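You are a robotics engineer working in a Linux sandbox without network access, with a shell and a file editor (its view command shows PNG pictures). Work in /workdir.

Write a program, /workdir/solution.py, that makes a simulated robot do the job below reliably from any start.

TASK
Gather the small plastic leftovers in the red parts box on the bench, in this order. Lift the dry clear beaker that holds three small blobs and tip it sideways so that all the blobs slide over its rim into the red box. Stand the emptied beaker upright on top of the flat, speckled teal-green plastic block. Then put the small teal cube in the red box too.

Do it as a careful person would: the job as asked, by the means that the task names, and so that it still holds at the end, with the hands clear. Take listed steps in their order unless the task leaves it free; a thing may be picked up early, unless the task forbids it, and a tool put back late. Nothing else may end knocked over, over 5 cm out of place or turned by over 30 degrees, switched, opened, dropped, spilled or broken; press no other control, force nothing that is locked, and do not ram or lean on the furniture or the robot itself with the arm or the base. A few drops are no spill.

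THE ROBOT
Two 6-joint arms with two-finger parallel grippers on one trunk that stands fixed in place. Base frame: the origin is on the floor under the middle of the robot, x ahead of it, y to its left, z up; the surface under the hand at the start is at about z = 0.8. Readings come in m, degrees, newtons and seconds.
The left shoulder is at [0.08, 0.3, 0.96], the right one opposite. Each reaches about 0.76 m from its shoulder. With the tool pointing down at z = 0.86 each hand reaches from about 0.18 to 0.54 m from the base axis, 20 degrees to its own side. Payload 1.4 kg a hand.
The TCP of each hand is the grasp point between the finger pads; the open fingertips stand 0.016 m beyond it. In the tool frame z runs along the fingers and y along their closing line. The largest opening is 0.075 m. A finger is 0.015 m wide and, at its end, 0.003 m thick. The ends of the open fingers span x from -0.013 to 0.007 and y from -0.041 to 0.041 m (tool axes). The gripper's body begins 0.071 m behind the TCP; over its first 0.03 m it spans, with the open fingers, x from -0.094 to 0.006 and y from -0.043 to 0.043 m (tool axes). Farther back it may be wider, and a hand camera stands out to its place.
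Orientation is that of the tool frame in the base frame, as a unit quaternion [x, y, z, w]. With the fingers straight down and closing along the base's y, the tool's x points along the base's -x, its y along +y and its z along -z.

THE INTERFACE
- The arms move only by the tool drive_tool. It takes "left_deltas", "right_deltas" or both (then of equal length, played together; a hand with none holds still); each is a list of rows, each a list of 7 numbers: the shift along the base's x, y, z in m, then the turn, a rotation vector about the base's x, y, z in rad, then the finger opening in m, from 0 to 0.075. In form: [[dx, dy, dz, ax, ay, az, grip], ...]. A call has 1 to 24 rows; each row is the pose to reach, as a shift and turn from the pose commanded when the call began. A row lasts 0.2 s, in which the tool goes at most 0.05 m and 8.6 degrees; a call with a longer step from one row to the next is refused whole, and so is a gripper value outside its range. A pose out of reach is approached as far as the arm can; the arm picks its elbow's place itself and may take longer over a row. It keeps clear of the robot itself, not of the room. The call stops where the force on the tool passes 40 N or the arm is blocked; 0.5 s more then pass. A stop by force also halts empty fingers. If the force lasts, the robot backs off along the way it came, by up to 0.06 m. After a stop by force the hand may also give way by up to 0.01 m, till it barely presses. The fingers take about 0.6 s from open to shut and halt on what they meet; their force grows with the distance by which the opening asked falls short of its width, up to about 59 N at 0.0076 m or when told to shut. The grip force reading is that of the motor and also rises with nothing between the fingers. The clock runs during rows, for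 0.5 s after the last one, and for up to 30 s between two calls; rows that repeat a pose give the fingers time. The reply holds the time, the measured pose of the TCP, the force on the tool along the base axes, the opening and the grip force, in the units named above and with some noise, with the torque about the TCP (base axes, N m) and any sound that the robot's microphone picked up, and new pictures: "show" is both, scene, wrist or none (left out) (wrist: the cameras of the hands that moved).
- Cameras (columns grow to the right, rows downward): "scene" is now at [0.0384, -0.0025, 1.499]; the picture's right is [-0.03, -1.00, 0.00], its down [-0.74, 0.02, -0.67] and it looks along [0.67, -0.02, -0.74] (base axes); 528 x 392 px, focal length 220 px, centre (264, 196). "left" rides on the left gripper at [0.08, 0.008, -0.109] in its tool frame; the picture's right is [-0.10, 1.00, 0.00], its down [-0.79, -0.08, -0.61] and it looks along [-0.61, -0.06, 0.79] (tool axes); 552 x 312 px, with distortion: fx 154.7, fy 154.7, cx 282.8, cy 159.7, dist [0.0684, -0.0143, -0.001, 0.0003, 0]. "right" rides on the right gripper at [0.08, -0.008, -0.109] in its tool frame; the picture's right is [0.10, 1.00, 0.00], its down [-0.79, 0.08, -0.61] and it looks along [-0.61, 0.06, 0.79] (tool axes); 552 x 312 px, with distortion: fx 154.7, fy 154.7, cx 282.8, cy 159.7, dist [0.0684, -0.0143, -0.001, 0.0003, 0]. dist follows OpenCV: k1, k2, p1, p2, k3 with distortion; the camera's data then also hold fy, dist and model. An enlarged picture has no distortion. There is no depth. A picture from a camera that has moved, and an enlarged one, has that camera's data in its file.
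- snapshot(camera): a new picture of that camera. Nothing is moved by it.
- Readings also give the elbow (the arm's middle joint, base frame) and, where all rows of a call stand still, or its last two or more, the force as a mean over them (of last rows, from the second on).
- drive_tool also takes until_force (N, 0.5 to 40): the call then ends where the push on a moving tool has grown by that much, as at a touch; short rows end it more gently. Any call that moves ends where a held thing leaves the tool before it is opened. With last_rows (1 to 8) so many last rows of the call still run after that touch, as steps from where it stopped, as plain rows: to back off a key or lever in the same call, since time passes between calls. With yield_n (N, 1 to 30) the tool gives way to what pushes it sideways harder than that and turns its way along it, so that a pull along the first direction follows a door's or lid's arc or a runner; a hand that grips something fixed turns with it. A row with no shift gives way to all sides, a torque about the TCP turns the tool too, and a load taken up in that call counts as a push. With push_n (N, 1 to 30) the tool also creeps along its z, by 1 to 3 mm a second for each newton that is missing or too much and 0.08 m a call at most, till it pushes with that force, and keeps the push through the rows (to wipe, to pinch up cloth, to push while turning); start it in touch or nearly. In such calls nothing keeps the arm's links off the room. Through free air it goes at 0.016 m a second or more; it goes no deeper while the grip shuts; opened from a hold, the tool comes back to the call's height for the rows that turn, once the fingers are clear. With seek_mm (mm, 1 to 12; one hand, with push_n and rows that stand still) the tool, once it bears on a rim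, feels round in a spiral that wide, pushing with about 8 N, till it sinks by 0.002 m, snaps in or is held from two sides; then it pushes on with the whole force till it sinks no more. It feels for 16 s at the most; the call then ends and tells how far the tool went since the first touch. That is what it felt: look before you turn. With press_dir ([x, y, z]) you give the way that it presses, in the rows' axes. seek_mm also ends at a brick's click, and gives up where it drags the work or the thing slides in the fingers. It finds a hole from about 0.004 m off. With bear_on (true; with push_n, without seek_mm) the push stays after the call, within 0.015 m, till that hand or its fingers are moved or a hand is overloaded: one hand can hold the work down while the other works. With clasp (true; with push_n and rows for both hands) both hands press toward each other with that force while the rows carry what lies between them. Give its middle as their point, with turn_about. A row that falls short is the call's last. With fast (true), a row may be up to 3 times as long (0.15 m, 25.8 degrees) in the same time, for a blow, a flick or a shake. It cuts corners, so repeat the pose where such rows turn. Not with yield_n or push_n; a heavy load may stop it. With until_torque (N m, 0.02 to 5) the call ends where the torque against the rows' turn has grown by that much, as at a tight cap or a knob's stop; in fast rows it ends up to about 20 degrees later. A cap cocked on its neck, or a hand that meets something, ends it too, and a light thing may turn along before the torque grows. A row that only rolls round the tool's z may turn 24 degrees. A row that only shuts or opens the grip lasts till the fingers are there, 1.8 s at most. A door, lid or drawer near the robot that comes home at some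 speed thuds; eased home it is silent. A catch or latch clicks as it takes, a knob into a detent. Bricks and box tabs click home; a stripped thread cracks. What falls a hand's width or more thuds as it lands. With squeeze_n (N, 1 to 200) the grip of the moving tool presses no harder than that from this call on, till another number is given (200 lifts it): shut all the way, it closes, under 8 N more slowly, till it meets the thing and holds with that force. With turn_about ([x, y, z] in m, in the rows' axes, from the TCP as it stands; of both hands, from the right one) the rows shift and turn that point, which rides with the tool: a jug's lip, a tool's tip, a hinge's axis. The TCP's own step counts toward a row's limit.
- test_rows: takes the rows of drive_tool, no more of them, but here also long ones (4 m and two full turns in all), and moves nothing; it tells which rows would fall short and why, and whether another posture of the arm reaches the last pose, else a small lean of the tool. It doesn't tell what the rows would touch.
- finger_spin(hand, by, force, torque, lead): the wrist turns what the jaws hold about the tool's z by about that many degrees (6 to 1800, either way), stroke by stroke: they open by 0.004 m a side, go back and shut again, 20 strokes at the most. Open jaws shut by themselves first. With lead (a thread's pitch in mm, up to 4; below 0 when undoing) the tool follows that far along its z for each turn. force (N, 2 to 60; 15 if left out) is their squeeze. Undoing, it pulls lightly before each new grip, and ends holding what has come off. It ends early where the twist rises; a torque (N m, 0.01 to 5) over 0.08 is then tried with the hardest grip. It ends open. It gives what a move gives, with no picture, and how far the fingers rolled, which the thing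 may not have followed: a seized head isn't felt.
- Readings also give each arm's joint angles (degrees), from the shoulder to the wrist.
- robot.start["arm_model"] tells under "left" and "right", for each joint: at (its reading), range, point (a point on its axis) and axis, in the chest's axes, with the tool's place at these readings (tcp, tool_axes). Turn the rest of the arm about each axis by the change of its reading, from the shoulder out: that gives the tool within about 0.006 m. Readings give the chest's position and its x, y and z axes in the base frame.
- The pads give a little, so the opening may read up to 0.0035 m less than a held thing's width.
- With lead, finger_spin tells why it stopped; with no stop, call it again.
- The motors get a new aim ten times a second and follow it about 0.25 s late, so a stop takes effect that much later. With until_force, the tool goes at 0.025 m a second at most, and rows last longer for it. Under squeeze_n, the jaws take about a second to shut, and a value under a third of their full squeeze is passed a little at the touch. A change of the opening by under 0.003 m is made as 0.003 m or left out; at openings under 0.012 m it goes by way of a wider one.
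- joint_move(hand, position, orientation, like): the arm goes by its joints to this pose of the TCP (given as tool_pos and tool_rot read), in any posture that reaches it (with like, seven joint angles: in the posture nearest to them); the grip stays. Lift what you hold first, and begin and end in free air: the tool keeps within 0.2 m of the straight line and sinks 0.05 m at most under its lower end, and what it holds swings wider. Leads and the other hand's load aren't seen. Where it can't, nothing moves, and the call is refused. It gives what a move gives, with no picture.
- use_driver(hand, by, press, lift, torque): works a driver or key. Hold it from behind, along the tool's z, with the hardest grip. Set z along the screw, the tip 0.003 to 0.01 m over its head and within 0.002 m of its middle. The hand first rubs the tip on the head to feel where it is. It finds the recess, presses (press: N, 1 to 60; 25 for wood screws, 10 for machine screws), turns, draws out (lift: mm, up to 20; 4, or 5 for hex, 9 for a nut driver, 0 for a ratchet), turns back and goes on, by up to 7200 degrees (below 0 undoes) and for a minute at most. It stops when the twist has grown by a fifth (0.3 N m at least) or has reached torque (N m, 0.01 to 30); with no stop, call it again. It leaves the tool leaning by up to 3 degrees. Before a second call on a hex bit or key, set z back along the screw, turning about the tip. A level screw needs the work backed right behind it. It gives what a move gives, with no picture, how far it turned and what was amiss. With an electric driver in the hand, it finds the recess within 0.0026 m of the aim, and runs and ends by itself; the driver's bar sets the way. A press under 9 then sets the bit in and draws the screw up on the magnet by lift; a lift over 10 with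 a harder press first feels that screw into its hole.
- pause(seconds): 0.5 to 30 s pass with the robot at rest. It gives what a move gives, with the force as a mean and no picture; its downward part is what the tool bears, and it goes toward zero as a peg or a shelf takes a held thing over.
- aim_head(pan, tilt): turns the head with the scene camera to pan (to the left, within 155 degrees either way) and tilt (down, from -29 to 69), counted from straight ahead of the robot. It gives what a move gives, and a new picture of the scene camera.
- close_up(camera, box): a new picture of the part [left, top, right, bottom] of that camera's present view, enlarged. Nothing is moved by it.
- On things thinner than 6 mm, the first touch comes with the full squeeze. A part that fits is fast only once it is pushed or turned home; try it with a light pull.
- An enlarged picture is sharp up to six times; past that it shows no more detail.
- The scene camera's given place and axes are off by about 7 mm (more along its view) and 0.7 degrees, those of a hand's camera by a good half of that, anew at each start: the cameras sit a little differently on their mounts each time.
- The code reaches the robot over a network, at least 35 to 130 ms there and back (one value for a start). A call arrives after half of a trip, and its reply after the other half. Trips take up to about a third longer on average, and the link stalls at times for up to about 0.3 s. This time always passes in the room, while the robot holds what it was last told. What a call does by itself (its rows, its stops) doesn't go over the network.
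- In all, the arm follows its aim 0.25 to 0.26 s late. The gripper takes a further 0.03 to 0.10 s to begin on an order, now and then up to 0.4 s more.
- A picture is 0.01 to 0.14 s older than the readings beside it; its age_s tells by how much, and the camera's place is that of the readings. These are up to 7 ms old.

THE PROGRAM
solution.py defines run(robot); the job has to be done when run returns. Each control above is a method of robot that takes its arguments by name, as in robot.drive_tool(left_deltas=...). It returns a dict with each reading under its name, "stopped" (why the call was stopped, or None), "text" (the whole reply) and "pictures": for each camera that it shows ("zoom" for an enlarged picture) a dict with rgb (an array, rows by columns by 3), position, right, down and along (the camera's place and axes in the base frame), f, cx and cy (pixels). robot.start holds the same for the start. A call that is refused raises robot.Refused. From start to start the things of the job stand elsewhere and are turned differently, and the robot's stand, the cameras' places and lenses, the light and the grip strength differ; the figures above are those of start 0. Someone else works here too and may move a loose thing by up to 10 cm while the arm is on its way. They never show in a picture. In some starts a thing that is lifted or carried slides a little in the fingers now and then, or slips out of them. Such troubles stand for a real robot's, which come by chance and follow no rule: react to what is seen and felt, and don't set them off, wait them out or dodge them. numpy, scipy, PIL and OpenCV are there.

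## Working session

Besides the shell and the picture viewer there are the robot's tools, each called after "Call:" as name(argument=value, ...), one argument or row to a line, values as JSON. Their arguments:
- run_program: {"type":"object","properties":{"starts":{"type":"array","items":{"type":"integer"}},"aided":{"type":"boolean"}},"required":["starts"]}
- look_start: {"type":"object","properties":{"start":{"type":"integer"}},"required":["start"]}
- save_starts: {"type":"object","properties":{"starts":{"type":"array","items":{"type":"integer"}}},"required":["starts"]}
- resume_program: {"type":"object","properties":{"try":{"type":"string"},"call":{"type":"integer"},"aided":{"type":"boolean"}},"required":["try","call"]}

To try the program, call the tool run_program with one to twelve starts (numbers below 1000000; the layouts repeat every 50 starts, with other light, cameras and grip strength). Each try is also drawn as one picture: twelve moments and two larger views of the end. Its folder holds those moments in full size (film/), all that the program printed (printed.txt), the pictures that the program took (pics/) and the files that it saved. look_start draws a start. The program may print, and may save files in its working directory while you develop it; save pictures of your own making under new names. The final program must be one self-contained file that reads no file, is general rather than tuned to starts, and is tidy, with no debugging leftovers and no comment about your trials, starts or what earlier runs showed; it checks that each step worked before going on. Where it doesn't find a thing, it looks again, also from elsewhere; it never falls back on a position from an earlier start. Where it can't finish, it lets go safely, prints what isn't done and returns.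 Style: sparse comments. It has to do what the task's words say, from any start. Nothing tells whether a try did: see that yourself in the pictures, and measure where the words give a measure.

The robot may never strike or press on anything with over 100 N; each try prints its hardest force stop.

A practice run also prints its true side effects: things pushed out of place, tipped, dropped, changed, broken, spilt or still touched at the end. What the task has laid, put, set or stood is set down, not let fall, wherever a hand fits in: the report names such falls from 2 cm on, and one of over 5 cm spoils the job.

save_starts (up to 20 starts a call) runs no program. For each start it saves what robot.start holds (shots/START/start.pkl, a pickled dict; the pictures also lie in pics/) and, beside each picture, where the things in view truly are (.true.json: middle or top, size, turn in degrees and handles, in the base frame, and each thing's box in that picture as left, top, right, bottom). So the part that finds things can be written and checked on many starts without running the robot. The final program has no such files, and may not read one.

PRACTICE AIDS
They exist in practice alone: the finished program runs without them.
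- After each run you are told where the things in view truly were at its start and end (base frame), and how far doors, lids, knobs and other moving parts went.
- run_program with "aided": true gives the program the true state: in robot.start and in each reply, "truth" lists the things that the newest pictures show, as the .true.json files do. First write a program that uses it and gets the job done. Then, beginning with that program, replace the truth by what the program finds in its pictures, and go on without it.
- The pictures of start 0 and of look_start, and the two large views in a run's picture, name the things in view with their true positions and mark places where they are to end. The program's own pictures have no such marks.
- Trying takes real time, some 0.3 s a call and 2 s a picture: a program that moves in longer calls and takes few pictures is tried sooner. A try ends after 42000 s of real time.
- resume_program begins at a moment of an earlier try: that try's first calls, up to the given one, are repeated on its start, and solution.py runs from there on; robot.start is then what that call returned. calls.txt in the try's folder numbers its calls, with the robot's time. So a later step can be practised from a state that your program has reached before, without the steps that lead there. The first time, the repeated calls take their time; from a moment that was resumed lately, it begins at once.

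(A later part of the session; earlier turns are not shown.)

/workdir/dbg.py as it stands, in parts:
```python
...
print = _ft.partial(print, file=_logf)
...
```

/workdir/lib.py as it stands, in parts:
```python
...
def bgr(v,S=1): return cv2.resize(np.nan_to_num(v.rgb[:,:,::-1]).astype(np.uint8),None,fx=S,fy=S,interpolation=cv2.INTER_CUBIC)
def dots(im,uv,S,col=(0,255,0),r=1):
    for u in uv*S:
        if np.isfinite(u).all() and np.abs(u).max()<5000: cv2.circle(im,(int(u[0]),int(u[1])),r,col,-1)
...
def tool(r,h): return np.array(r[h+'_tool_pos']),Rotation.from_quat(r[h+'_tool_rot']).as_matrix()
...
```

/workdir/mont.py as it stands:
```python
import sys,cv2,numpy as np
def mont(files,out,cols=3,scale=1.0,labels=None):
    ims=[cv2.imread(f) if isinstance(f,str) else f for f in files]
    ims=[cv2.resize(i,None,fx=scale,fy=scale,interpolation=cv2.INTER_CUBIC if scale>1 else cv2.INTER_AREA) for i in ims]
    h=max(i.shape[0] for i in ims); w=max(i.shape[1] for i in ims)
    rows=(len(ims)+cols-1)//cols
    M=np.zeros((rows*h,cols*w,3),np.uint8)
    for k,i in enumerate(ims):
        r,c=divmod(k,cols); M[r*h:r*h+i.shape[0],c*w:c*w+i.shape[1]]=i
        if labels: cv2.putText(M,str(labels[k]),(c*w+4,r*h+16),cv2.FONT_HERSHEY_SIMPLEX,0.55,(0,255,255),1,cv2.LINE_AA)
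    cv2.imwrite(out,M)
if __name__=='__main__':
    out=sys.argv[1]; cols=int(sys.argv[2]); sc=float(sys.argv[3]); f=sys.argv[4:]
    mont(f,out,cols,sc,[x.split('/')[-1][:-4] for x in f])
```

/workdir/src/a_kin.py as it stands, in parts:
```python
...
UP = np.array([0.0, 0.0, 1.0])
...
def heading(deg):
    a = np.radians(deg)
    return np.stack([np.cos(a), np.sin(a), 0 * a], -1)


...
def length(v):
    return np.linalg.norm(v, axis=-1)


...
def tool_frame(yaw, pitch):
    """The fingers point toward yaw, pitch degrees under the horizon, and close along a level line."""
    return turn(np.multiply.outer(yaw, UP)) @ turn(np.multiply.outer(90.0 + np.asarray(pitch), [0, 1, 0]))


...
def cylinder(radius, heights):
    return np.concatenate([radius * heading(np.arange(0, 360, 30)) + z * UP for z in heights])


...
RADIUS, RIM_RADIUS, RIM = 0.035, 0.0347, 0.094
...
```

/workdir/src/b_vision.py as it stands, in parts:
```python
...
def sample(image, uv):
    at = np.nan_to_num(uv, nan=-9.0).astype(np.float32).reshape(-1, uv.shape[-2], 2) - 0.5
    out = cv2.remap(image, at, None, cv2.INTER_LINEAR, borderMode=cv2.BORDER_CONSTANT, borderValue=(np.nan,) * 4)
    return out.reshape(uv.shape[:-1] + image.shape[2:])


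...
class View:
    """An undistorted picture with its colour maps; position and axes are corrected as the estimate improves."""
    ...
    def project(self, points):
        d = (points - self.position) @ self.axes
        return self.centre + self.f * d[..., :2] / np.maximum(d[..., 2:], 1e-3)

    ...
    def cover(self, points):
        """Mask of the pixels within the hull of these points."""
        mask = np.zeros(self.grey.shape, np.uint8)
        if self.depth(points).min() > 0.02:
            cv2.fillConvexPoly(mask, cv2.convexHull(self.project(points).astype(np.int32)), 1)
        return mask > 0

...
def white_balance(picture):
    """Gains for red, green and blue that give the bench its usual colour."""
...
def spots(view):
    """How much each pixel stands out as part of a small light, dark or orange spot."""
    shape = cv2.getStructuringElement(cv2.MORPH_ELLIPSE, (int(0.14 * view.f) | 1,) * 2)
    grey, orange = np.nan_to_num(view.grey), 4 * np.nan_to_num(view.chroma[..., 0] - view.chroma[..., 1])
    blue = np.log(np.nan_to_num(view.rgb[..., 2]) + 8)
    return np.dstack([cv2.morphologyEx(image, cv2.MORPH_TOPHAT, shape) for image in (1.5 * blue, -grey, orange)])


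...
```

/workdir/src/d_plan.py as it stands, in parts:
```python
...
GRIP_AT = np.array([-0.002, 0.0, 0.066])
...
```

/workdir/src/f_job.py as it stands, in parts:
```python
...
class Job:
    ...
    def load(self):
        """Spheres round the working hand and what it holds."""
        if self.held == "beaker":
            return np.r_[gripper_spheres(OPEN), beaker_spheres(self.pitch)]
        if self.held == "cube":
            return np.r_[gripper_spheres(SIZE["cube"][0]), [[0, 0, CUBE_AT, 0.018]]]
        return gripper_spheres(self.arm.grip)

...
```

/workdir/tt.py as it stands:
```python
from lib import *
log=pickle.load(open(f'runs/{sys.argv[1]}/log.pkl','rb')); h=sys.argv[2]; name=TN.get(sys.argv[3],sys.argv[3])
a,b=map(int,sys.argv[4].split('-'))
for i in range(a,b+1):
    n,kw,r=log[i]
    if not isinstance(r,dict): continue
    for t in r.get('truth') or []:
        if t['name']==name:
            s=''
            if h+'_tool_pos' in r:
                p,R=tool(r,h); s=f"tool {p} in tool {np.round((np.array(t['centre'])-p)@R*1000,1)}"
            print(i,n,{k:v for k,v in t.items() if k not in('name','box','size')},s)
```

```bash
cd /workdir && grep -E "agree|survey|plan_beaker|Setback" runs/011_start28/log.txt | cut -c1-220 | head -14;  grep -n -A62 "== stand_beaker" runs/011_start11/log.txt | cut -c1-190 | grep -v -E "close_up|snapshot" | head -56
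```

```text
  survey {'box': [0.661, -0.192, 166.343], 'block': [0.468, 0.068, 116.13], 'cube': [0.43, -0.144, 21.538], 'beaker': [0.701, 0.004, 63.0]} 0.0 False
  plan_beaker ('right', 26.0, np.float64(25.350321086512373))
  agree {'box': [1.0, 0.0, 77.0], 'block': [1.0, 0.0, 38.0], 'beaker': [0.24, 0.0, 42.0]} J [ 0.1 -1.3  0.9 -1.1  0.9  1.1] L [ 0.  -0.2 -0.  -1.4 -0.1 -0.9]
  plan_beaker ('right', 26.0, np.float64(25.299671731482775))
  agree {'box': [1.0, 0.0, 50.0]} J [ 0.1 -0.8  0.8 -1.5  0.6  1. ] L [-0.  -0.1  0.  -1.5 -1.  -1.6]
Setback: the beaker does not show
  survey {'box': [0.674, -0.187, 166.696], 'block': [0.479, 0.072, 116.488], 'cube': [0.442, -0.14, 21.695], 'beaker': [0.713, 0.01, 63.0]} 0.0 False
  plan_beaker ('right', 26.0, np.float64(25.382945962713944))
  agree {'box': [1.0, 0.0, 71.0], 'block': [1.0, 0.0, 38.0], 'cube': [0.91, 0.0, 11.0]} J [ 0.  -0.7  0.6 -1.5  0.7  1. ] L [ 0.  -0.2  0.  -1.   0.1 -0.1]
  plan_beaker ('right', 26.0, np.float64(25.35056571967307))
  agree {'box': [1.0, 0.0, 52.0]} J [ 0.  -0.4  0.3 -1.5  0.6  0.9] L [ 0.  -0.1  0.1 -0.9 -0.5 -1.2]
Setback: the beaker does not show
  survey {'box': [0.677, -0.186, 166.781], 'block': [0.481, 0.073, 116.569], 'cube': [0.445, -0.14, 21.61], 'beaker': [0.715, 0.01, 63.0]} 0.0 False
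  plan_beaker ('right', 26.0, np.float64(25.356605819139844))
93:== stand_beaker
94-#67 t134.5 l n21 d[-200.2  358.2  -49.9] p[0.4247, 0.2255, 0.9912] q[  7  -4 112  33  74 -19] F[2.3, -1.0, 0.4] gap 0.0682 29.7 
96-  agree {'box': [1.0, 0.0, 7.0], 'block': [0.91, 0.0, 23.0], 'cube': [1.0, 0.0, 12.0]} J [-0.   0.5 -0.6  0.3 -0.  -1. ] L [-0.1 -0.2  0.1  0.6 -0.2  0.2]
97-#69 t137.3 l n9 d[ -44.8 -129.   -20.4] p[0.3779, 0.099, 0.9666] q[ 32 -16 144 -12  90   1] F[0.4, -0.3, -1.0] gap 0.0682 29.7 
98-#70 t140.1 l n11 d[  0.1  -0.9 -52.9] p[0.3782, 0.0984, 0.9176] q[ 32  -8 151 -27  90   1] F[1.5, -0.6, 1.0] gap 0.0682 28.9 
100-  agree {'block': [1.0, 0.0, 15.0]} J [-0.   0.4 -0.5  0.4 -0.  -1. ] L [ 0.  -0.1  0.   0.8  0.6 -0.4]
102-#73 t142.2 l n6 d[ -0.8  -1.8 -12.9] p[0.3778, 0.0975, 0.9056] q[ 33  -5 152 -32  90   1] F[-0.6, -0.2, 1.5] gap 0.0682 29.3 
103-  settled [0.4 0.9 0.7] side 1.0 [ 0.1 -0.1  0.1]
104-#74 t143.8 l n5 d[-1.  -1.6 -5.1] p[0.3765, 0.0953, 0.9006] q[ 33  -4 153 -33  91   1] F[-0.4, 1.1, 1.4] gap 0.0682 29.8 
105-#75 t145.6 l n6 d[ 0.9  1.5 -4.9] p[0.3768, 0.0955, 0.8957] q[ 33  -3 153 -35  90   1] F[-0.4, -0.6, 1.3] gap 0.0682 29.8 
106-#76 t147.4 l n6 d[ 0.6  1.1 -4.9] p[0.3769, 0.0968, 0.8906] q[ 33  -2 154 -36  90   1] F[-1.3, -0.8, 1.2] gap 0.0682 29.6 
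107-#77 t149.2 l n6 d[-0.3 -0.2 -5.5] p[0.3788, 0.0949, 0.8893] q[ 33   0 154 -39  90   1] F[0.0, 0.2, 2.7] gap 0.0682 29.0 
108-#78 t150.9 l n5 d[0. 0. 0.] p[0.3802, 0.0946, 0.8902] q[ 33   0 155 -41  91   1] F[0.7, -0.3, 1.3] gap 0.075 0.0 
109-#79 t154.1 l n13 d[-27.2  16.7   6.5] p[0.3559, 0.1104, 0.8968] q[ 33  -9 160 -38  90   1] F[2.8, -1.7, -1.7] gap 0.075 0.1 
110-#80 t157.5 l n14 d[-38.   23.8  19.2] p[0.3173, 0.1348, 0.9184] q[ 33 -29 166 -22  91   1] F[2.6, -0.7, -0.2] gap 0.075 0.0 
111-#81 t159.5 l n7 d[ 1.7 -1.1 69.4] p[0.3158, 0.137, 0.9796] q[ 33 -39 154  -1  91   1] F[-0.2, 0.0, -1.8] gap 0.075 0.0 
112-#82 t163.2 l n15 d[ 11.2 288.4  87.7] p[0.328, 0.4233, 1.0705] q[-25 -10  95  66  90   0] F[-0.3, -1.3, -2.8] gap 0.075 0.0 
114-#84 aim_head
116-#86 aim_head
118-#88 aim_head
120-#90 t172.6 l n16 d[  46.9 -325.1  -35. ] p[0.3729, 0.0983, 1.0356] q[32 12 79 66 89 -2] F[-2.0, 2.0, -2.7] gap 0.075 0.1 
122-#92 t176.1 l n13 d[-49.9 326.9  37.8] p[0.3271, 0.4245, 1.0749] q[-25 -10  94  65  90   0] F[3.7, -0.1, 2.0] gap 0.075 0.1 
123-#93 t180.3 r n16 d[ 52.2 325.4 -38.8] p[0.3746, -0.102, 1.0349] q[32 12 79 66 89 -3] F[-1.4, -0.1, -0.6] gap 0.075 0.0 
125-#95 t183.7 r n13 d[ -50.5 -326.7   40.1] p[0.3282, -0.4277, 1.073] q[-25 -10  94  65  90   0] F[2.0, 0.7, 2.2] gap 0.075 0.1 
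128-  survey {'box': [0.687, -0.067, 92.303], 'beaker': [0.392, 0.095, 105.0], 'block': [0.377, 0.126, 133.13], 'cube': [0.522, -0.062, 14.264]} 0.0 False
129-== take_beaker
130-  plan_beaker ('left', 32.0, np.float64(-31.75124485170643))
131-#98 t188.4 l n17 d[ 147.5 -380.4  -87.2] p[0.4708, 0.0483, 0.9894] q[32 34 59 61 91  2] F[-4.6, 2.8, -1.8] gap 0.075 0.1 
133-  agree {'box': [1.0, 0.0, 58.0], 'beaker': [0.5, 0.0, 6.0], 'cube': [0.89, 0.0, 18.0]} J [ 0.2  0.2 -0.   0.1  0.2 -0.9] L [ 0.1 -0.3 -0.5  2.2  3.5 -1.9]
134-  plan_beaker ('left', 32.0, np.float64(-31.740740543417772))
135-#100 t192.4 l n15 d[-82.1  42.5 -20.6] p[0.3919, 0.0887, 0.9648] q[ 32   7 104  37  90   2] F[3.4, -1.9, 2.0] gap 0.075 0.0 
137-  agree {'box': [0.98, 0.0, 45.0], 'beaker': [0.21, 0.0, 42.0], 'block': [0.0, 0.8, 5.0], 'cube': [1.0, 0.0, 18.0]} J [ 0.2 -0.1  0.6 -0.3  0.2 -0.9] L [-0.3 -0.6 -0.1  1.   4.6 -3.3]
138-Setback: the beaker is not where it was
139-#102 t193.8 l n3 d[ 0.4 -0.2 25. ] p[0.3912, 0.0891, 0.985] q[ 32   7 100  42  90   2] F[0.4, 0.6, -1.9] gap 0.075 0.1 
140-#103 t197.0 l n13 d[-63.8 336.2  84.4] p[0.3264, 0.4233, 1.073] q[-25 -11  95  65  90   0] F[0.8, -0.6, -0.5] gap 0.075 0.1 
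142-#105 aim_head
144-#107 aim_head
146-#109 aim_head
148-#111 t206.5 l n16 d[  50.4 -330.5  -36.5] p[0.3765, 0.0941, 1.0408] q[32 14 76 68 88 -1] F[-3.4, 2.2, -3.6] gap 0.075 0.2 
150-#113 t210.0 l n13 d[-50.3 332.5  33.4] p[0.3273, 0.4249, 1.0746] q[-25 -10  95  65  90   0] F[1.8, -1.0, 2.1] gap 0.075 0.1 
151-#114 t214.1 r n16 d[ 99.  353.8 -26. ] p[0.4253, -0.0725, 1.0521] q[33 29 51 78 91 -6] F[-4.2, -3.0, -4.0] gap 0.075 0.1 
153-#116 t217.5 r n13 d[ -99.7 -351.4   22.7] p[0.3274, -0.424, 1.0696] q[-25 -10  96  64  90   0] F[4.1, -1.0, 4.4] gap 0.075 0.1 
--
178:== stand_beaker
179-#131 t247.0 l n11 d[  9.5 166.9  31.6] p[0.3892, 0.2491, 0.9874] q[  3 -11 118  36  73 -20] F[-0.9, -0.8, -3.2] gap 0.0672 29.2 
181-  agree {'box': [1.0, 0.0, 7.0], 'block': [0.81, 0.0, 42.0], 'cube': [0.5, 0.0, 12.0]} J [ 0.6 -0.1  0.9 -1.   0.1 -0.9] L [-0.5 -1.  -0.5 -9.2 17.2 -1.9]
182-#133 t249.6 l n8 d[ -11.9 -150.3  -19.5] p[0.3788, 0.0992, 0.9692] q[ 33 -13 135   2  92   3] F[2.4, -0.9, 0.2] gap 0.0672 29.1 
183-#134 t252.4 l n11 d[  1.   -0.2 -54.6] p[0.3795, 0.0992, 0.9202] q[ 33  -7 142 -12  92   3] F[-0.3, -0.1, 1.7] gap 0.0672 28.8 
185-  agree {'block': [1.0, 0.0, 16.0]} J [ 0.6 -0.   0.8 -0.8  0.1 -0.9] L [ 0.  -0.4 -0.3  0.1  8.4  1.8]
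187-#137 t255.1 l n9 d[-9.3  7.4 -9.5] p[0.3699, 0.1061, 0.9046] q[ 33  -8 148 -18  92   2] F[1.9, -1.7, -1.4] gap 0.0672 28.9 
188-  settled [ 0.2 -0.  -0.2] side 0.1 [0.3 0.1 0. ]
189-#138 t257.5 l n9 d[ -2.   -0.4 -13.5] p[0.369, 0.1059, 0.8964] q[ 33  -6 149 -20  92   2] F[-1.0, -0.5, 1.8] gap 0.0672 28.9 
190-#139 t259.5 l n7 d[ 0.9  1.4 -8.2] p[0.3687, 0.1076, 0.8882] q[ 33  -5 150 -22  92   2] F[-0.1, -0.4, 1.6] gap 0.0672 29.2 
191-#140 t261.5 l n7 d[-1.2 -1.8 -8.2] p[0.3683, 0.1059, 0.8793] q[ 33  -3 151 -25  92   3] F[0.6, 0.3, 0.9] gap 0.0672 29.2 
192-#141 t263.7 l n8 d[ 1.   0.7 -8.3] p[0.3698, 0.1065, 0.8709] q[ 33  -1 152 -29  92   3] F[-1.2, -0.4, 2.2] gap 0.0672 29.2 
193-#142 t265.9 l n8 d[-1.  -0.5 -9. ] p[0.3719, 0.1045, 0.8669] q[ 33   1 153 -32  92   2] F[-0.9, -0.6, 2.8] gap 0.0672 29.0 
```

```bash
cd /workdir && cat > tb.sh <<'E'
python tt.py $1 $2 ${4:-beaker} $3 | grep drive | sed 's/drive_tool//;s/centre//;s/foot_top_z//' | tr -d "{}':" | cut -c1-150
E
chmod +x tb.sh; ./tb.sh 011_start11 left 66-84; ./tb.sh 011_start10 left 66-84
```

```text
67   [0.416, 0.231, 0.975], yaw -75.0, tilt 23,  [0.911, 1.038] tool [0.4247 0.2255 0.9912] in tool [18.4  0.1  5.3]
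69   [0.376, 0.101, 0.947], yaw -73.0, tilt 1,  [0.899, 0.995] tool [0.3779 0.099  0.9666] in tool [18.8  1.   6.1]
70   [0.377, 0.101, 0.898], yaw -73.0, tilt 1,  [0.85, 0.946] tool [0.3782 0.0984 0.9176] in tool [18.7  1.9  6.3]
73   [0.377, 0.1, 0.886], yaw -73.0, tilt 1,  [0.838, 0.934] tool [0.3778 0.0975 0.9056] in tool [18.5  2.   6.7]
74   [0.376, 0.098, 0.881], yaw -73.0, tilt 1,  [0.833, 0.929] tool [0.3765 0.0953 0.9006] in tool [18.4  2.3  6.9]
75   [0.375, 0.097, 0.876], yaw -73.0, tilt 1,  [0.828, 0.924] tool [0.3768 0.0955 0.8957] in tool [18.7  0.6  6.5]
76   [0.375, 0.098, 0.871], yaw -73.0, tilt 1,  [0.823, 0.919] tool [0.3769 0.0968 0.8906] in tool [18.6  0.3  6.5]
77   [0.378, 0.096, 0.87], yaw -73.0, tilt 1,  [0.822, 0.918] tool [0.3788 0.0949 0.8893] in tool [18.   0.8  6.9]
78   [0.379, 0.096, 0.869], yaw -73.0, tilt 0,  [0.822, 0.917] tool [0.3802 0.0946 0.8902] in tool [20.1  0.9  7.1]
79   [0.379, 0.096, 0.869], yaw -73.0, tilt 0,  [0.822, 0.917] tool [0.3559 0.1104 0.8968] in tool [14.5  0.4 36.1]
80   [0.379, 0.096, 0.869], yaw -73.0, tilt 0,  [0.822, 0.917] tool [0.3173 0.1348 0.9184] in tool [16.  -0.2 86.6]
81   [0.379, 0.096, 0.869], yaw -73.0, tilt 0,  [0.822, 0.917] tool [0.3158 0.137  0.9796] in tool [ 71.3   0.1 113.2]
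82   [0.379, 0.096, 0.869], yaw -73.0, tilt 0,  [0.822, 0.917] tool [0.328  0.4233 1.0705] in tool [ 177.3 -319.4  129.9]
66   [0.689, -0.055, 1.014], yaw 166.0, tilt 36,  [0.946, 1.082] tool [ 0.6698 -0.058   1.0413] in tool [25.7 -0.8 21.4]
68   [0.48, 0.211, 0.957], yaw -164.0, tilt 10,  [0.901, 1.012] tool [0.4794 0.2092 0.9902] in tool [22.7  2.7 24.1]
70   [0.453, 0.087, 0.938], yaw -164.0, tilt 7,  [0.885, 0.991] tool [0.4434 0.0843 0.9733] in tool [26.4  8.9 23.9]
71   [0.451, 0.086, 0.892], yaw -163.0, tilt 8,  [0.838, 0.946] tool [0.4402 0.0831 0.9261] in tool [25.1  9.6 23.8]
74   [0.45, 0.083, 0.876], yaw -164.0, tilt 7,  [0.823, 0.93] tool [0.439  0.0805 0.9111] in tool [25.7  9.4 24.7]
75   [0.452, 0.082, 0.874], yaw -164.0, tilt 8,  [0.819, 0.928] tool [0.4417 0.0804 0.9081] in tool [25.3  8.2 23.7]
76   [0.455, 0.08, 0.874], yaw -164.0, tilt 9,  [0.819, 0.929] tool [0.4435 0.0783 0.9081] in tool [25.2  8.8 24.2]
77   [0.459, 0.077, 0.869], yaw -164.0, tilt 0,  [0.822, 0.917] tool [0.4435 0.0784 0.908 ] in tool [27.2  8.2 30.9]
78   [0.459, 0.077, 0.869], yaw -164.0, tilt 0,  [0.822, 0.917] tool [0.4175 0.0923 0.9137] in tool [18.5  8.3 59.5]
79   [0.459, 0.077, 0.869], yaw -164.0, tilt 0,  [0.822, 0.917] tool [0.3782 0.1154 0.937 ] in tool [ 18.1   7.4 110.7]
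80   [0.459, 0.077, 0.869], yaw -164.0, tilt 0,  [0.822, 0.917] tool [0.3769 0.1168 0.9896] in tool [ 63.4  10.  136.9]
81   [0.459, 0.077, 0.869], yaw -164.0, tilt 0,  [0.822, 0.917] tool [0.3283 0.4214 1.0693] in tool [ 122.  -366.4  163.5]
```

```bash
cd /workdir && cat > t12.py <<'E'
from lib import *
ims=[];lab=[]
for run in ['011_start11','011_start3','011_start5','011_start10','010_start0','010_start18']:
    log=pickle.load(open(f'runs/{run}/log.pkl','rb'))
    for i,(n,k,r) in enumerate(log):
        if n=='close_up' and k['camera']=='scene':
            T={t['name']:t for t in r['truth']}
            if 'lab beaker' in T and abs(T['lab beaker']['centre'][2]-0.869)<0.002:
                v=View(r['pictures']['zoom'],'scene',None,white_balance(log[0][2]['pictures']['scene']))
                u=v.project(np.array(T['lab beaker']['centre'])).astype(int)
                x0,y0=np.clip(u-[60,70],0,[528-120,392-140]); c=lambda a:a[y0:y0+140,x0:x0+120]
                ims.append(np.concatenate([c(bgr(v)),cv2.cvtColor((c(v.score['block'])*255).astype(np.uint8),cv2.COLOR_GRAY2BGR)],1)); lab.append(f'{run[9:]} {i}'); break
mont(ims,'v/a.png',3,2,lab)
E
python t12.py
```

```text
(no output)
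```

View /workdir/v/a.png

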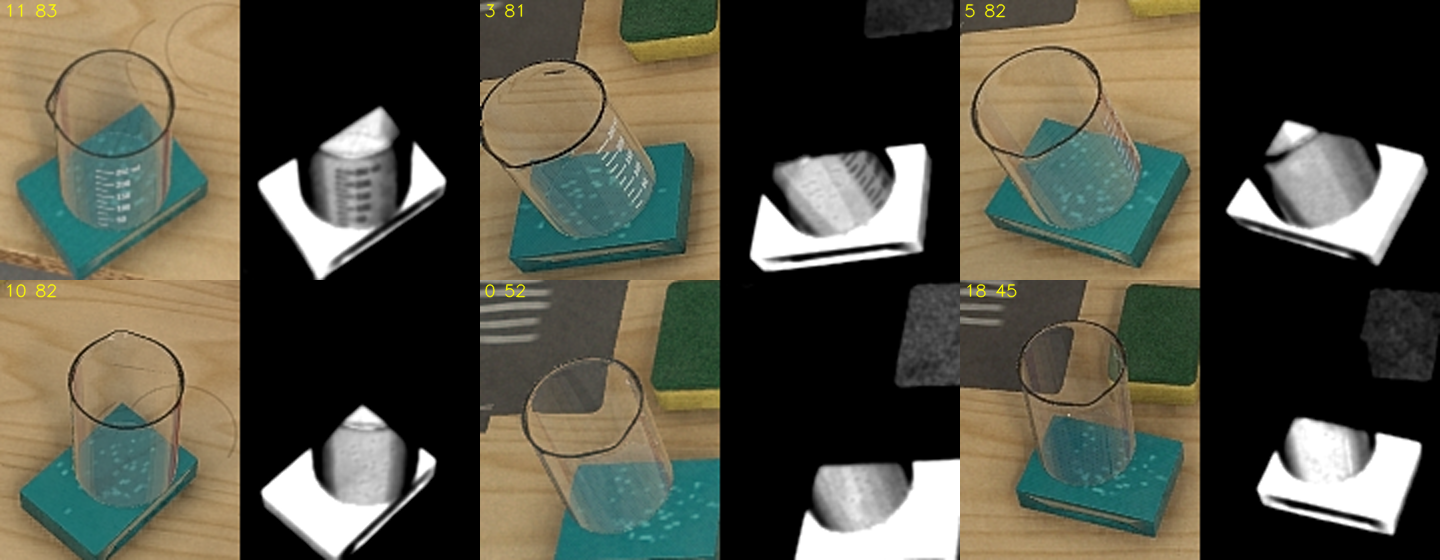

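```bash
cd /workdir && export OMP_NUM_THREADS=1 OPENBLAS_NUM_THREADS=1 && cat > t13.py <<'E'
from lib import *
import re
def contours():
    ring=heading(np.arange(0,360,10.)); near=heading(np.arange(120,241,6.)); far=heading(np.arange(-60,61,10.))
    z=np.linspace(0.008,0.088,20)
    pts=[RIM_RADIUS*ring+RIM*UP, 0.034*near+0.0005*UP, 0.033*far+0.003*UP]+[RADIUS*heading(a)+z[:,None]*UP for a in (105,255)]
    tan=[np.cross(UP,ring),np.cross(UP,near),np.cross(UP,far)]+[np.tile(UP,(len(z),1))]*2
    kind=np.concatenate([np.full(len(p),k) for k,p in zip((0,1,2,3,3),pts)])
    return np.concatenate(pts),np.concatenate(tan),kind
PT,TG,KIND=contours()
def line_ways(view,blur,eps):
    g=np.log(np.nan_to_num(view.rgb)+20); g=cv2.GaussianBlur(g,(0,0),0.7)
    gx,gy=cv2.Sobel(g,-1,1,0)/8,cv2.Sobel(g,-1,0,1)/8
    J=np.dstack([(gx*gx-gy*gy).sum(-1),(2*gx*gy).sum(-1),(gx*gx+gy*gy).sum(-1)])
    J=cv2.GaussianBlur(J,(0,0),0.8)
    return cv2.GaussianBlur(J[...,:2]/(J[...,2:]+eps*np.median(J[...,2])),(0,0),blur)
def world(h,p,R,pts):
    F=tool_frame(0*h[:,3],h[:,3])
    return p+((pts-h[:,None,:3])@F)@R.T
def find_hold(view,p,R,h0,eps=3):
    sd=np.array([.008,.0015,.008,10.]); rng=np.random.default_rng(0); mean,spread=np.zeros(4),1.5*np.eye(4)
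    dark=np.minimum(cv2.morphologyEx(np.nan_to_num(view.grey),cv2.MORPH_BLACKHAT,np.ones((9,9),np.uint8)),0.5)*2
    for blur,n in ((3,4000),(2,1500),(1.3,1000),(0.8,1000)):
        ways=line_ways(view,blur,eps); z=rng.multivariate_normal(mean,spread,n); h=h0+z*sd
        uv=view.project(world(h,p,R,PT)); t=view.project(world(h,p,R,PT+1e-4*TG))-uv; t/=length(t)[...,None]
        w=np.nan_to_num(sample(ways,uv))
        s=-(w[...,0]*(t[...,0]**2-t[...,1]**2)+w[...,1]*2*t[...,0]*t[...,1])
        s+=(KIND==1)*np.nan_to_num(sample(cv2.GaussianBlur(dark,(0,0),blur),uv))
        gain=s.sum(1)-0.5*(z**2).sum(1)
        o=np.argsort(-gain); best=z[o[:30]]; mean,spread=best.mean(0),1.5*np.cov(best.T)
    return h[o[0]],[s[o[0]][KIND==k].mean() for k in range(4)]
if __name__=='__main__':
  ims=[];lab=[]
  for run in sys.argv[1].split(','):
    log=pickle.load(open(f'runs/{run}/log.pkl','rb')); txt=open(f'runs/{run}/log.txt').read()
    hand,pitch=re.findall(r"plan_beaker \('(\w+)', ([\d.]+)",txt)[1]; pitch=float(pitch)
    last=None;ref=None
    for i,(n,k,r) in enumerate(log[:100]):
        if n=='drive_tool': last=r
        if n=='close_up' and k['camera']==hand and 0.06<last[hand+'_finger_gap']<0.072:
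            p,R=tool(last,hand); v=View(r['pictures']['zoom'],hand,(p,R)); t0=time.time()
            h,s=find_hold(v,p,R,np.r_[GRIP_AT,pitch])
            T=[t for t in r['truth'] if t['name']=='lab beaker'][0]
            c=(np.array(T['centre'])-p)@R; e=(np.array([0,0,.0475])-h[:3])@tool_frame(0.,h[3]); ax=R@(UP@tool_frame(0.,h[3]))
            print(run[4:],i,np.round(h*[1e3,1e3,1e3,1]-[0,0,0,pitch],1),np.round(s,2),'centre est',np.round(e[::2]*1e3),'true',np.round(c[::2]*1e3),'tilt',round(np.degrees(np.arccos(ax[2]))),T['tilt'])
            im=bgr(v); dots(im,v.project(world(h[None],p,R,PT))[0],1); ims.append(np.ascontiguousarray(im[::-1,::-1][:,140:412])); lab.append(f'{run[9:]} {i}')
  mont(ims,'v/a.png',7,0.8,lab)
E
python t13.py 011_start1,011_start10,011_start3,011_start5,011_start11
```

```text
start1 24 [-8.7 -1.  64.6 -0.2] [0.   1.85 0.52 0.58] centre est [10. 16.] true [16. 12.] tilt 35 34
start1 26 [-9.  -1.1 64.4 -0.5] [0.   1.86 0.29 0.6 ] centre est [10. 17.] true [15. 11.] tilt 58 56
start1 32 [-10.9  -1.1  65.    2.8] [0.   1.86 0.49 0.58] centre est [ 8. 19.] true [12. 13.] tilt 54 52
start1 34 [-11.   -1.2  65.    2.4] [0.   1.82 0.61 0.56] centre est [ 8. 19.] true [12. 14.] tilt 33 32
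start1 41 [-11.1  -1.1  75.1  11.9] [0.   1.69 0.43 0.64] centre est [12. 27.] true [17. 23.] tilt 27 25
start1 43 [-11.2  -1.1  76.1  15.6] [0.   1.76 0.29 0.7 ] centre est [11. 29.] true [16. 24.] tilt 46 45
start1 49 [-11.6  -0.9  76.   17.9] [0.   1.77 0.5  0.68] centre est [ 9. 29.] true [13. 26.] tilt 43 42
start1 51 [-12.7  -0.8  75.7  16.5] [0.   1.64 0.61 0.65] centre est [ 9. 30.] true [14. 27.] tilt 24 24
start1 57 [-13.   -1.1  76.9  17. ] [0.   1.68 0.64 0.62] centre est [ 9. 31.] true [15. 25.] tilt 24 24
start1 59 [-12.   -1.1  76.6  18.3] [0.   1.76 0.42 0.64] centre est [ 9. 30.] true [15. 25.] tilt 44 44
start1 65 [-12.   -1.2  75.8  17.7] [0.   1.77 0.38 0.66] centre est [ 9. 29.] true [13. 25.] tilt 44 43
start1 67 [-13.2  -1.3  77.5  17.5] [0.   1.68 0.64 0.63] centre est [ 9. 31.] true [15. 26.] tilt 24 24
start1 73 [-8.2 -0.6 82.8 19.7] [0.75 0.88 0.52 0.68] centre est [16. 33.] true [23. 32.] tilt 19 20
start10 25 [-10.4   2.7  74.4   2.4] [0.   1.64 0.67 0.34] centre est [16. 24.] true [23. 22.] tilt 32 34
start10 27 [-8.8  3.1 73.2  1.1] [0.   1.89 0.69 0.36] centre est [17. 21.] true [22. 24.] tilt 55 58
start10 32 [-10.1   3.   67.4   2.5] [0.   1.89 0.7  0.34] centre est [11. 20.] true [14. 19.] tilt 53 56
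start10 34 [-9.7  2.6 66.8  2.8] [0.   1.86 0.49 0.36] centre est [10. 19.] true [15. 19.] tilt 34 36
start10 40 [-6.3  2.7 67.5  1.1] [0.   1.83 0.32 0.4 ] centre est [13. 16.] true [21. 19.] tilt 33 36
start10 42 [-8.7  2.5 70.1  2.6] [0.   1.78 0.27 0.32] centre est [14. 20.] true [20. 20.] tilt 56 59
start10 48 [-8.2  2.8 61.8 -1.3] [0.   1.85 0.52 0.27] centre est [ 8. 14.] true [13. 14.] tilt 53 56
start10 50 [-3.2  2.8 59.2 -2. ] [0.   1.84 0.37 0.35] centre est [8. 9.] true [15. 13.] tilt 33 36
start10 56 [-5.6  2.8 74.8  0.7] [0.   1.86 0.49 0.42] centre est [20. 19.] true [28. 21.] tilt 32 35
start10 58 [-6.   2.9 76.   2. ] [0.   1.86 0.27 0.32] centre est [20. 21.] true [27. 23.] tilt 56 58
start10 65 [-5.   2.8 74.5  1. ] [0.   1.86 0.29 0.34] centre est [20. 19.] true [24. 22.] tilt 53 56
start10 67 [-6.5  3.  74.7  1. ] [0.   1.86 0.43 0.43] centre est [19. 20.] true [26. 21.] tilt 34 36
start10 73 [-3.2  1.7 75.7  4.9] [0.22 0.43 0.44 0.69] centre est [21. 20.] true [25. 24.] tilt 8 8
start3 23 [-10.    3.2  64.4  -2.1] [0.   1.73 0.49 0.61] centre est [10. 17.] true [19. 14.] tilt 37 35
start3 25 [-9.8  3.3 64.9 -2.2] [0.   1.81 0.3  0.58] centre est [10. 17.] true [19. 14.] tilt 60 57
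start3 31 [-9.4  3.1 65.2 -2.3] [0.   1.83 0.55 0.58] centre est [11. 17.] true [18. 14.] tilt 59 56
start3 33 [-9.8  2.9 65.1 -2.8] [0.   1.8  0.61 0.6 ] centre est [11. 17.] true [20. 14.] tilt 39 35
start3 39 [-8.4  3.4 65.5 -2.4] [0.   1.83 0.57 0.49] centre est [11. 16.] true [19. 12.] tilt 35 36
start3 41 [-9.8  3.4 66.6 -3.2] [0.   1.84 0.38 0.52] centre est [12. 18.] true [18. 11.] tilt 58 58
start3 47 [-9.7  3.6 66.6 -3.2] [0.   1.88 0.35 0.54] centre est [12. 18.] true [16. 11.] tilt 57 57
start3 49 [-7.9  3.2 65.4 -2.7] [0.   1.81 0.57 0.5 ] centre est [12. 16.] true [18. 12.] tilt 36 36
start3 55 [-10.4   3.   65.7  -2. ] [0.   1.72 0.77 0.58] centre est [10. 18.] true [20. 13.] tilt 38 35
start3 57 [-10.2   3.1  65.   -2.3] [0.   1.79 0.63 0.63] centre est [10. 18.] true [19. 14.] tilt 60 57
start3 63 [-10.    3.   65.   -2.3] [0.   1.77 0.63 0.59] centre est [10. 17.] true [17. 14.] tilt 59 56
start3 65 [-10.5   3.3  65.6  -2.1] [0.   1.69 0.72 0.58] centre est [10. 18.] true [19. 14.] tilt 38 35
start3 71 [-4.2  3.  62.7 -0.4] [0.32 1.84 0.28 0.73] centre est [11. 12.] true [20. 10.] tilt 1 1
start5 24 [-9.9  1.7 72.4 -2.5] [0.   1.73 0.33 0.54] centre est [17. 21.] true [22. 23.] tilt 36 35
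start5 26 [-8.7  1.9 71.2 -3.9] [0.   1.83 0.21 0.56] centre est [17. 19.] true [17. 21.] tilt 59 58
start5 32 [-8.9  1.8 71.  -3.2] [0.   1.85 0.24 0.57] centre est [16. 19.] true [14. 22.] tilt 57 56
start5 34 [-9.7  1.8 71.8 -3.1] [0.   1.72 0.66 0.57] centre est [17. 20.] true [19. 25.] tilt 36 36
start5 40 [-8.4  1.5 71.4 -3.2] [0.   1.79 0.53 0.59] centre est [17. 19.] true [20. 22.] tilt 36 35
start5 42 [-9.8  1.7 72.5 -2.1] [0.   1.88 0.27 0.57] centre est [17. 21.] true [17. 18.] tilt 57 58
start5 48 [-9.3  1.5 72.8 -2.1] [0.   1.87 0.33 0.59] centre est [17. 21.] true [16. 19.] tilt 56 56
start5 50 [-9.4  1.9 71.8 -3.3] [0.   1.8  0.55 0.58] centre est [17. 20.] true [19. 23.] tilt 36 36
start5 56 [-8.9  1.8 71.5 -3.2] [0.   1.79 0.59 0.57] centre est [17. 19.] true [20. 22.] tilt 36 36
start5 58 [-9.5  1.9 72.6 -1.8] [0.   1.87 0.3  0.58] centre est [17. 21.] true [17. 19.] tilt 57 58
start5 64 [-10.1   1.5  72.9  -2.3] [0.   1.88 0.35 0.58] centre est [17. 21.] true [15. 19.] tilt 56 57
start5 66 [-9.   2.  71.6 -3.2] [0.   1.81 0.59 0.58] centre est [17. 19.] true [20. 23.] tilt 37 36
start5 72 [-5.5  1.9 71.  -1. ] [0.36 1.32 0.18 0.74] centre est [17. 17.] true [39. 19.] tilt 3 1
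start11 23 [-3.9  0.1 70.1 -2.2] [0.   1.86 0.72 0.47] centre est [19. 13.] true [22.  6.] tilt 33 34
start11 25 [-5.2 -0.2 70.  -3.5] [0.   1.86 0.42 0.55] centre est [19. 13.] true [20.  6.] tilt 57 58
start11 31 [-6.1 -0.1 70.6 -3.4] [0.   1.87 0.82 0.54] centre est [19. 14.] true [18.  7.] tilt 54 56
start11 33 [-4.5 -0.1 70.  -3.1] [0.   1.89 0.88 0.48] centre est [19. 13.] true [20.  7.] tilt 34 35
start11 39 [-5.7 -0.1 70.1 -3.6] [0.   1.9  0.83 0.51] centre est [19. 14.] true [20.  6.] tilt 33 34
start11 41 [-7.5 -0.6 70.8 -3.3] [0.   1.89 0.67 0.52] centre est [19. 16.] true [20.  6.] tilt 56 58
start11 47 [-8.1 -0.7 71.3 -2.9] [0.   1.86 0.64 0.51] centre est [19. 17.] true [18.  7.] tilt 54 55
start11 49 [-6.1  0.  70.4 -3.4] [0.   1.9  0.81 0.52] centre est [19. 14.] true [19.  7.] tilt 34 35
start11 55 [-8.  -1.  71.4 -2.9] [0.   1.84 0.62 0.49] centre est [19. 17.] true [22.  7.] tilt 35 33
start11 57 [-6.4 -0.8 70.5 -3.9] [0.   1.89 0.46 0.5 ] centre est [19. 15.] true [23.  5.] tilt 58 57
start11 64 [-6.6 -0.6 70.8 -3.9] [0.   1.88 0.55 0.52] centre est [19. 15.] true [22.  7.] tilt 56 55
start11 66 [-6.5 -1.  70.8 -3.6] [0.   1.83 0.49 0.52] centre est [19. 15.] true [21.  8.] tilt 36 35
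start11 72 [ 1.6 -0.5 67.6 -0.7] [0.29 1.82 0.32 0.71] centre est [19.  7.] true [19.  6.] tilt 1 1
```

```bash
cd /workdir && export OMP_NUM_THREADS=1 OPENBLAS_NUM_THREADS=1 && cat > t14.py <<'E'
from t13 import *
ims=[];lab=[]
for run in sys.argv[1].split(','):
    log=pickle.load(open(f'runs/{run}/log.pkl','rb')); txt=open(f'runs/{run}/log.txt').read()
    hand,pitch=re.findall(r"plan_beaker \('(\w+)', ([\d.]+)",txt)[1]; pitch=float(pitch)
    V=[]
    for i,(n,k,r) in enumerate(log[:40]):
        if n=='drive_tool': last=r
        if n=='close_up' and k['camera']==hand and 0.06<last[hand+'_finger_gap']<0.072:
            p,R=tool(last,hand); v=View(r['pictures']['zoom'],hand,(p,R),white_balance(log[0][2]['pictures'][hand]))
            h,s=find_hold(v,p,R,np.r_[GRIP_AT,pitch])
            m=v.cover(world(h[None],p,R,cylinder(0.032,(0.004,0.012)))[0]); V.append((v,spots(v)*m[...,None],m))
    for a,b in ((0,1),(2,3)):
        S=np.minimum(V[a][1],V[b][1]); ys,xs=np.where(V[a][2]); c=lambda im:np.ascontiguousarray(im[ys.min():ys.min()+80,xs.min():xs.min()+130][::-1,::-1])
        k=cv2.getStructuringElement(cv2.MORPH_ELLIPSE,(int(0.022*V[a][0].f)|1,)*2)
        print(run,a,k.shape,np.round(cv2.erode(S,k).max((0,1)),2))
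        ims.append(np.concatenate([c(bgr(V[a][0])),c(np.clip(S*255,0,255).astype(np.uint8))],1)); lab.append(run[9:])
mont(ims,'v/a.png',2,2,lab)
E
python t14.py 011_start1,011_start10,011_start3,011_start5,011_start11
```

```text
011_start1 0 (9, 9) [1.12 0.5  0.93]
011_start1 2 (9, 9) [0.35 0.46 0.57]
011_start10 0 (9, 9) [1.13 0.69 0.99]
011_start10 2 (9, 9) [0.18 0.13 0.04]
011_start3 0 (9, 9) [0.93 0.65 1.01]
011_start3 2 (9, 9) [0.27 0.22 0.34]
011_start5 0 (9, 9) [0.85 0.66 1.08]
011_start5 2 (9, 9) [0.4  0.76 0.19]
011_start11 0 (9, 9) [1.57 0.95 1.1 ]
011_start11 2 (9, 9) [0.68 0.17 0.12]
```

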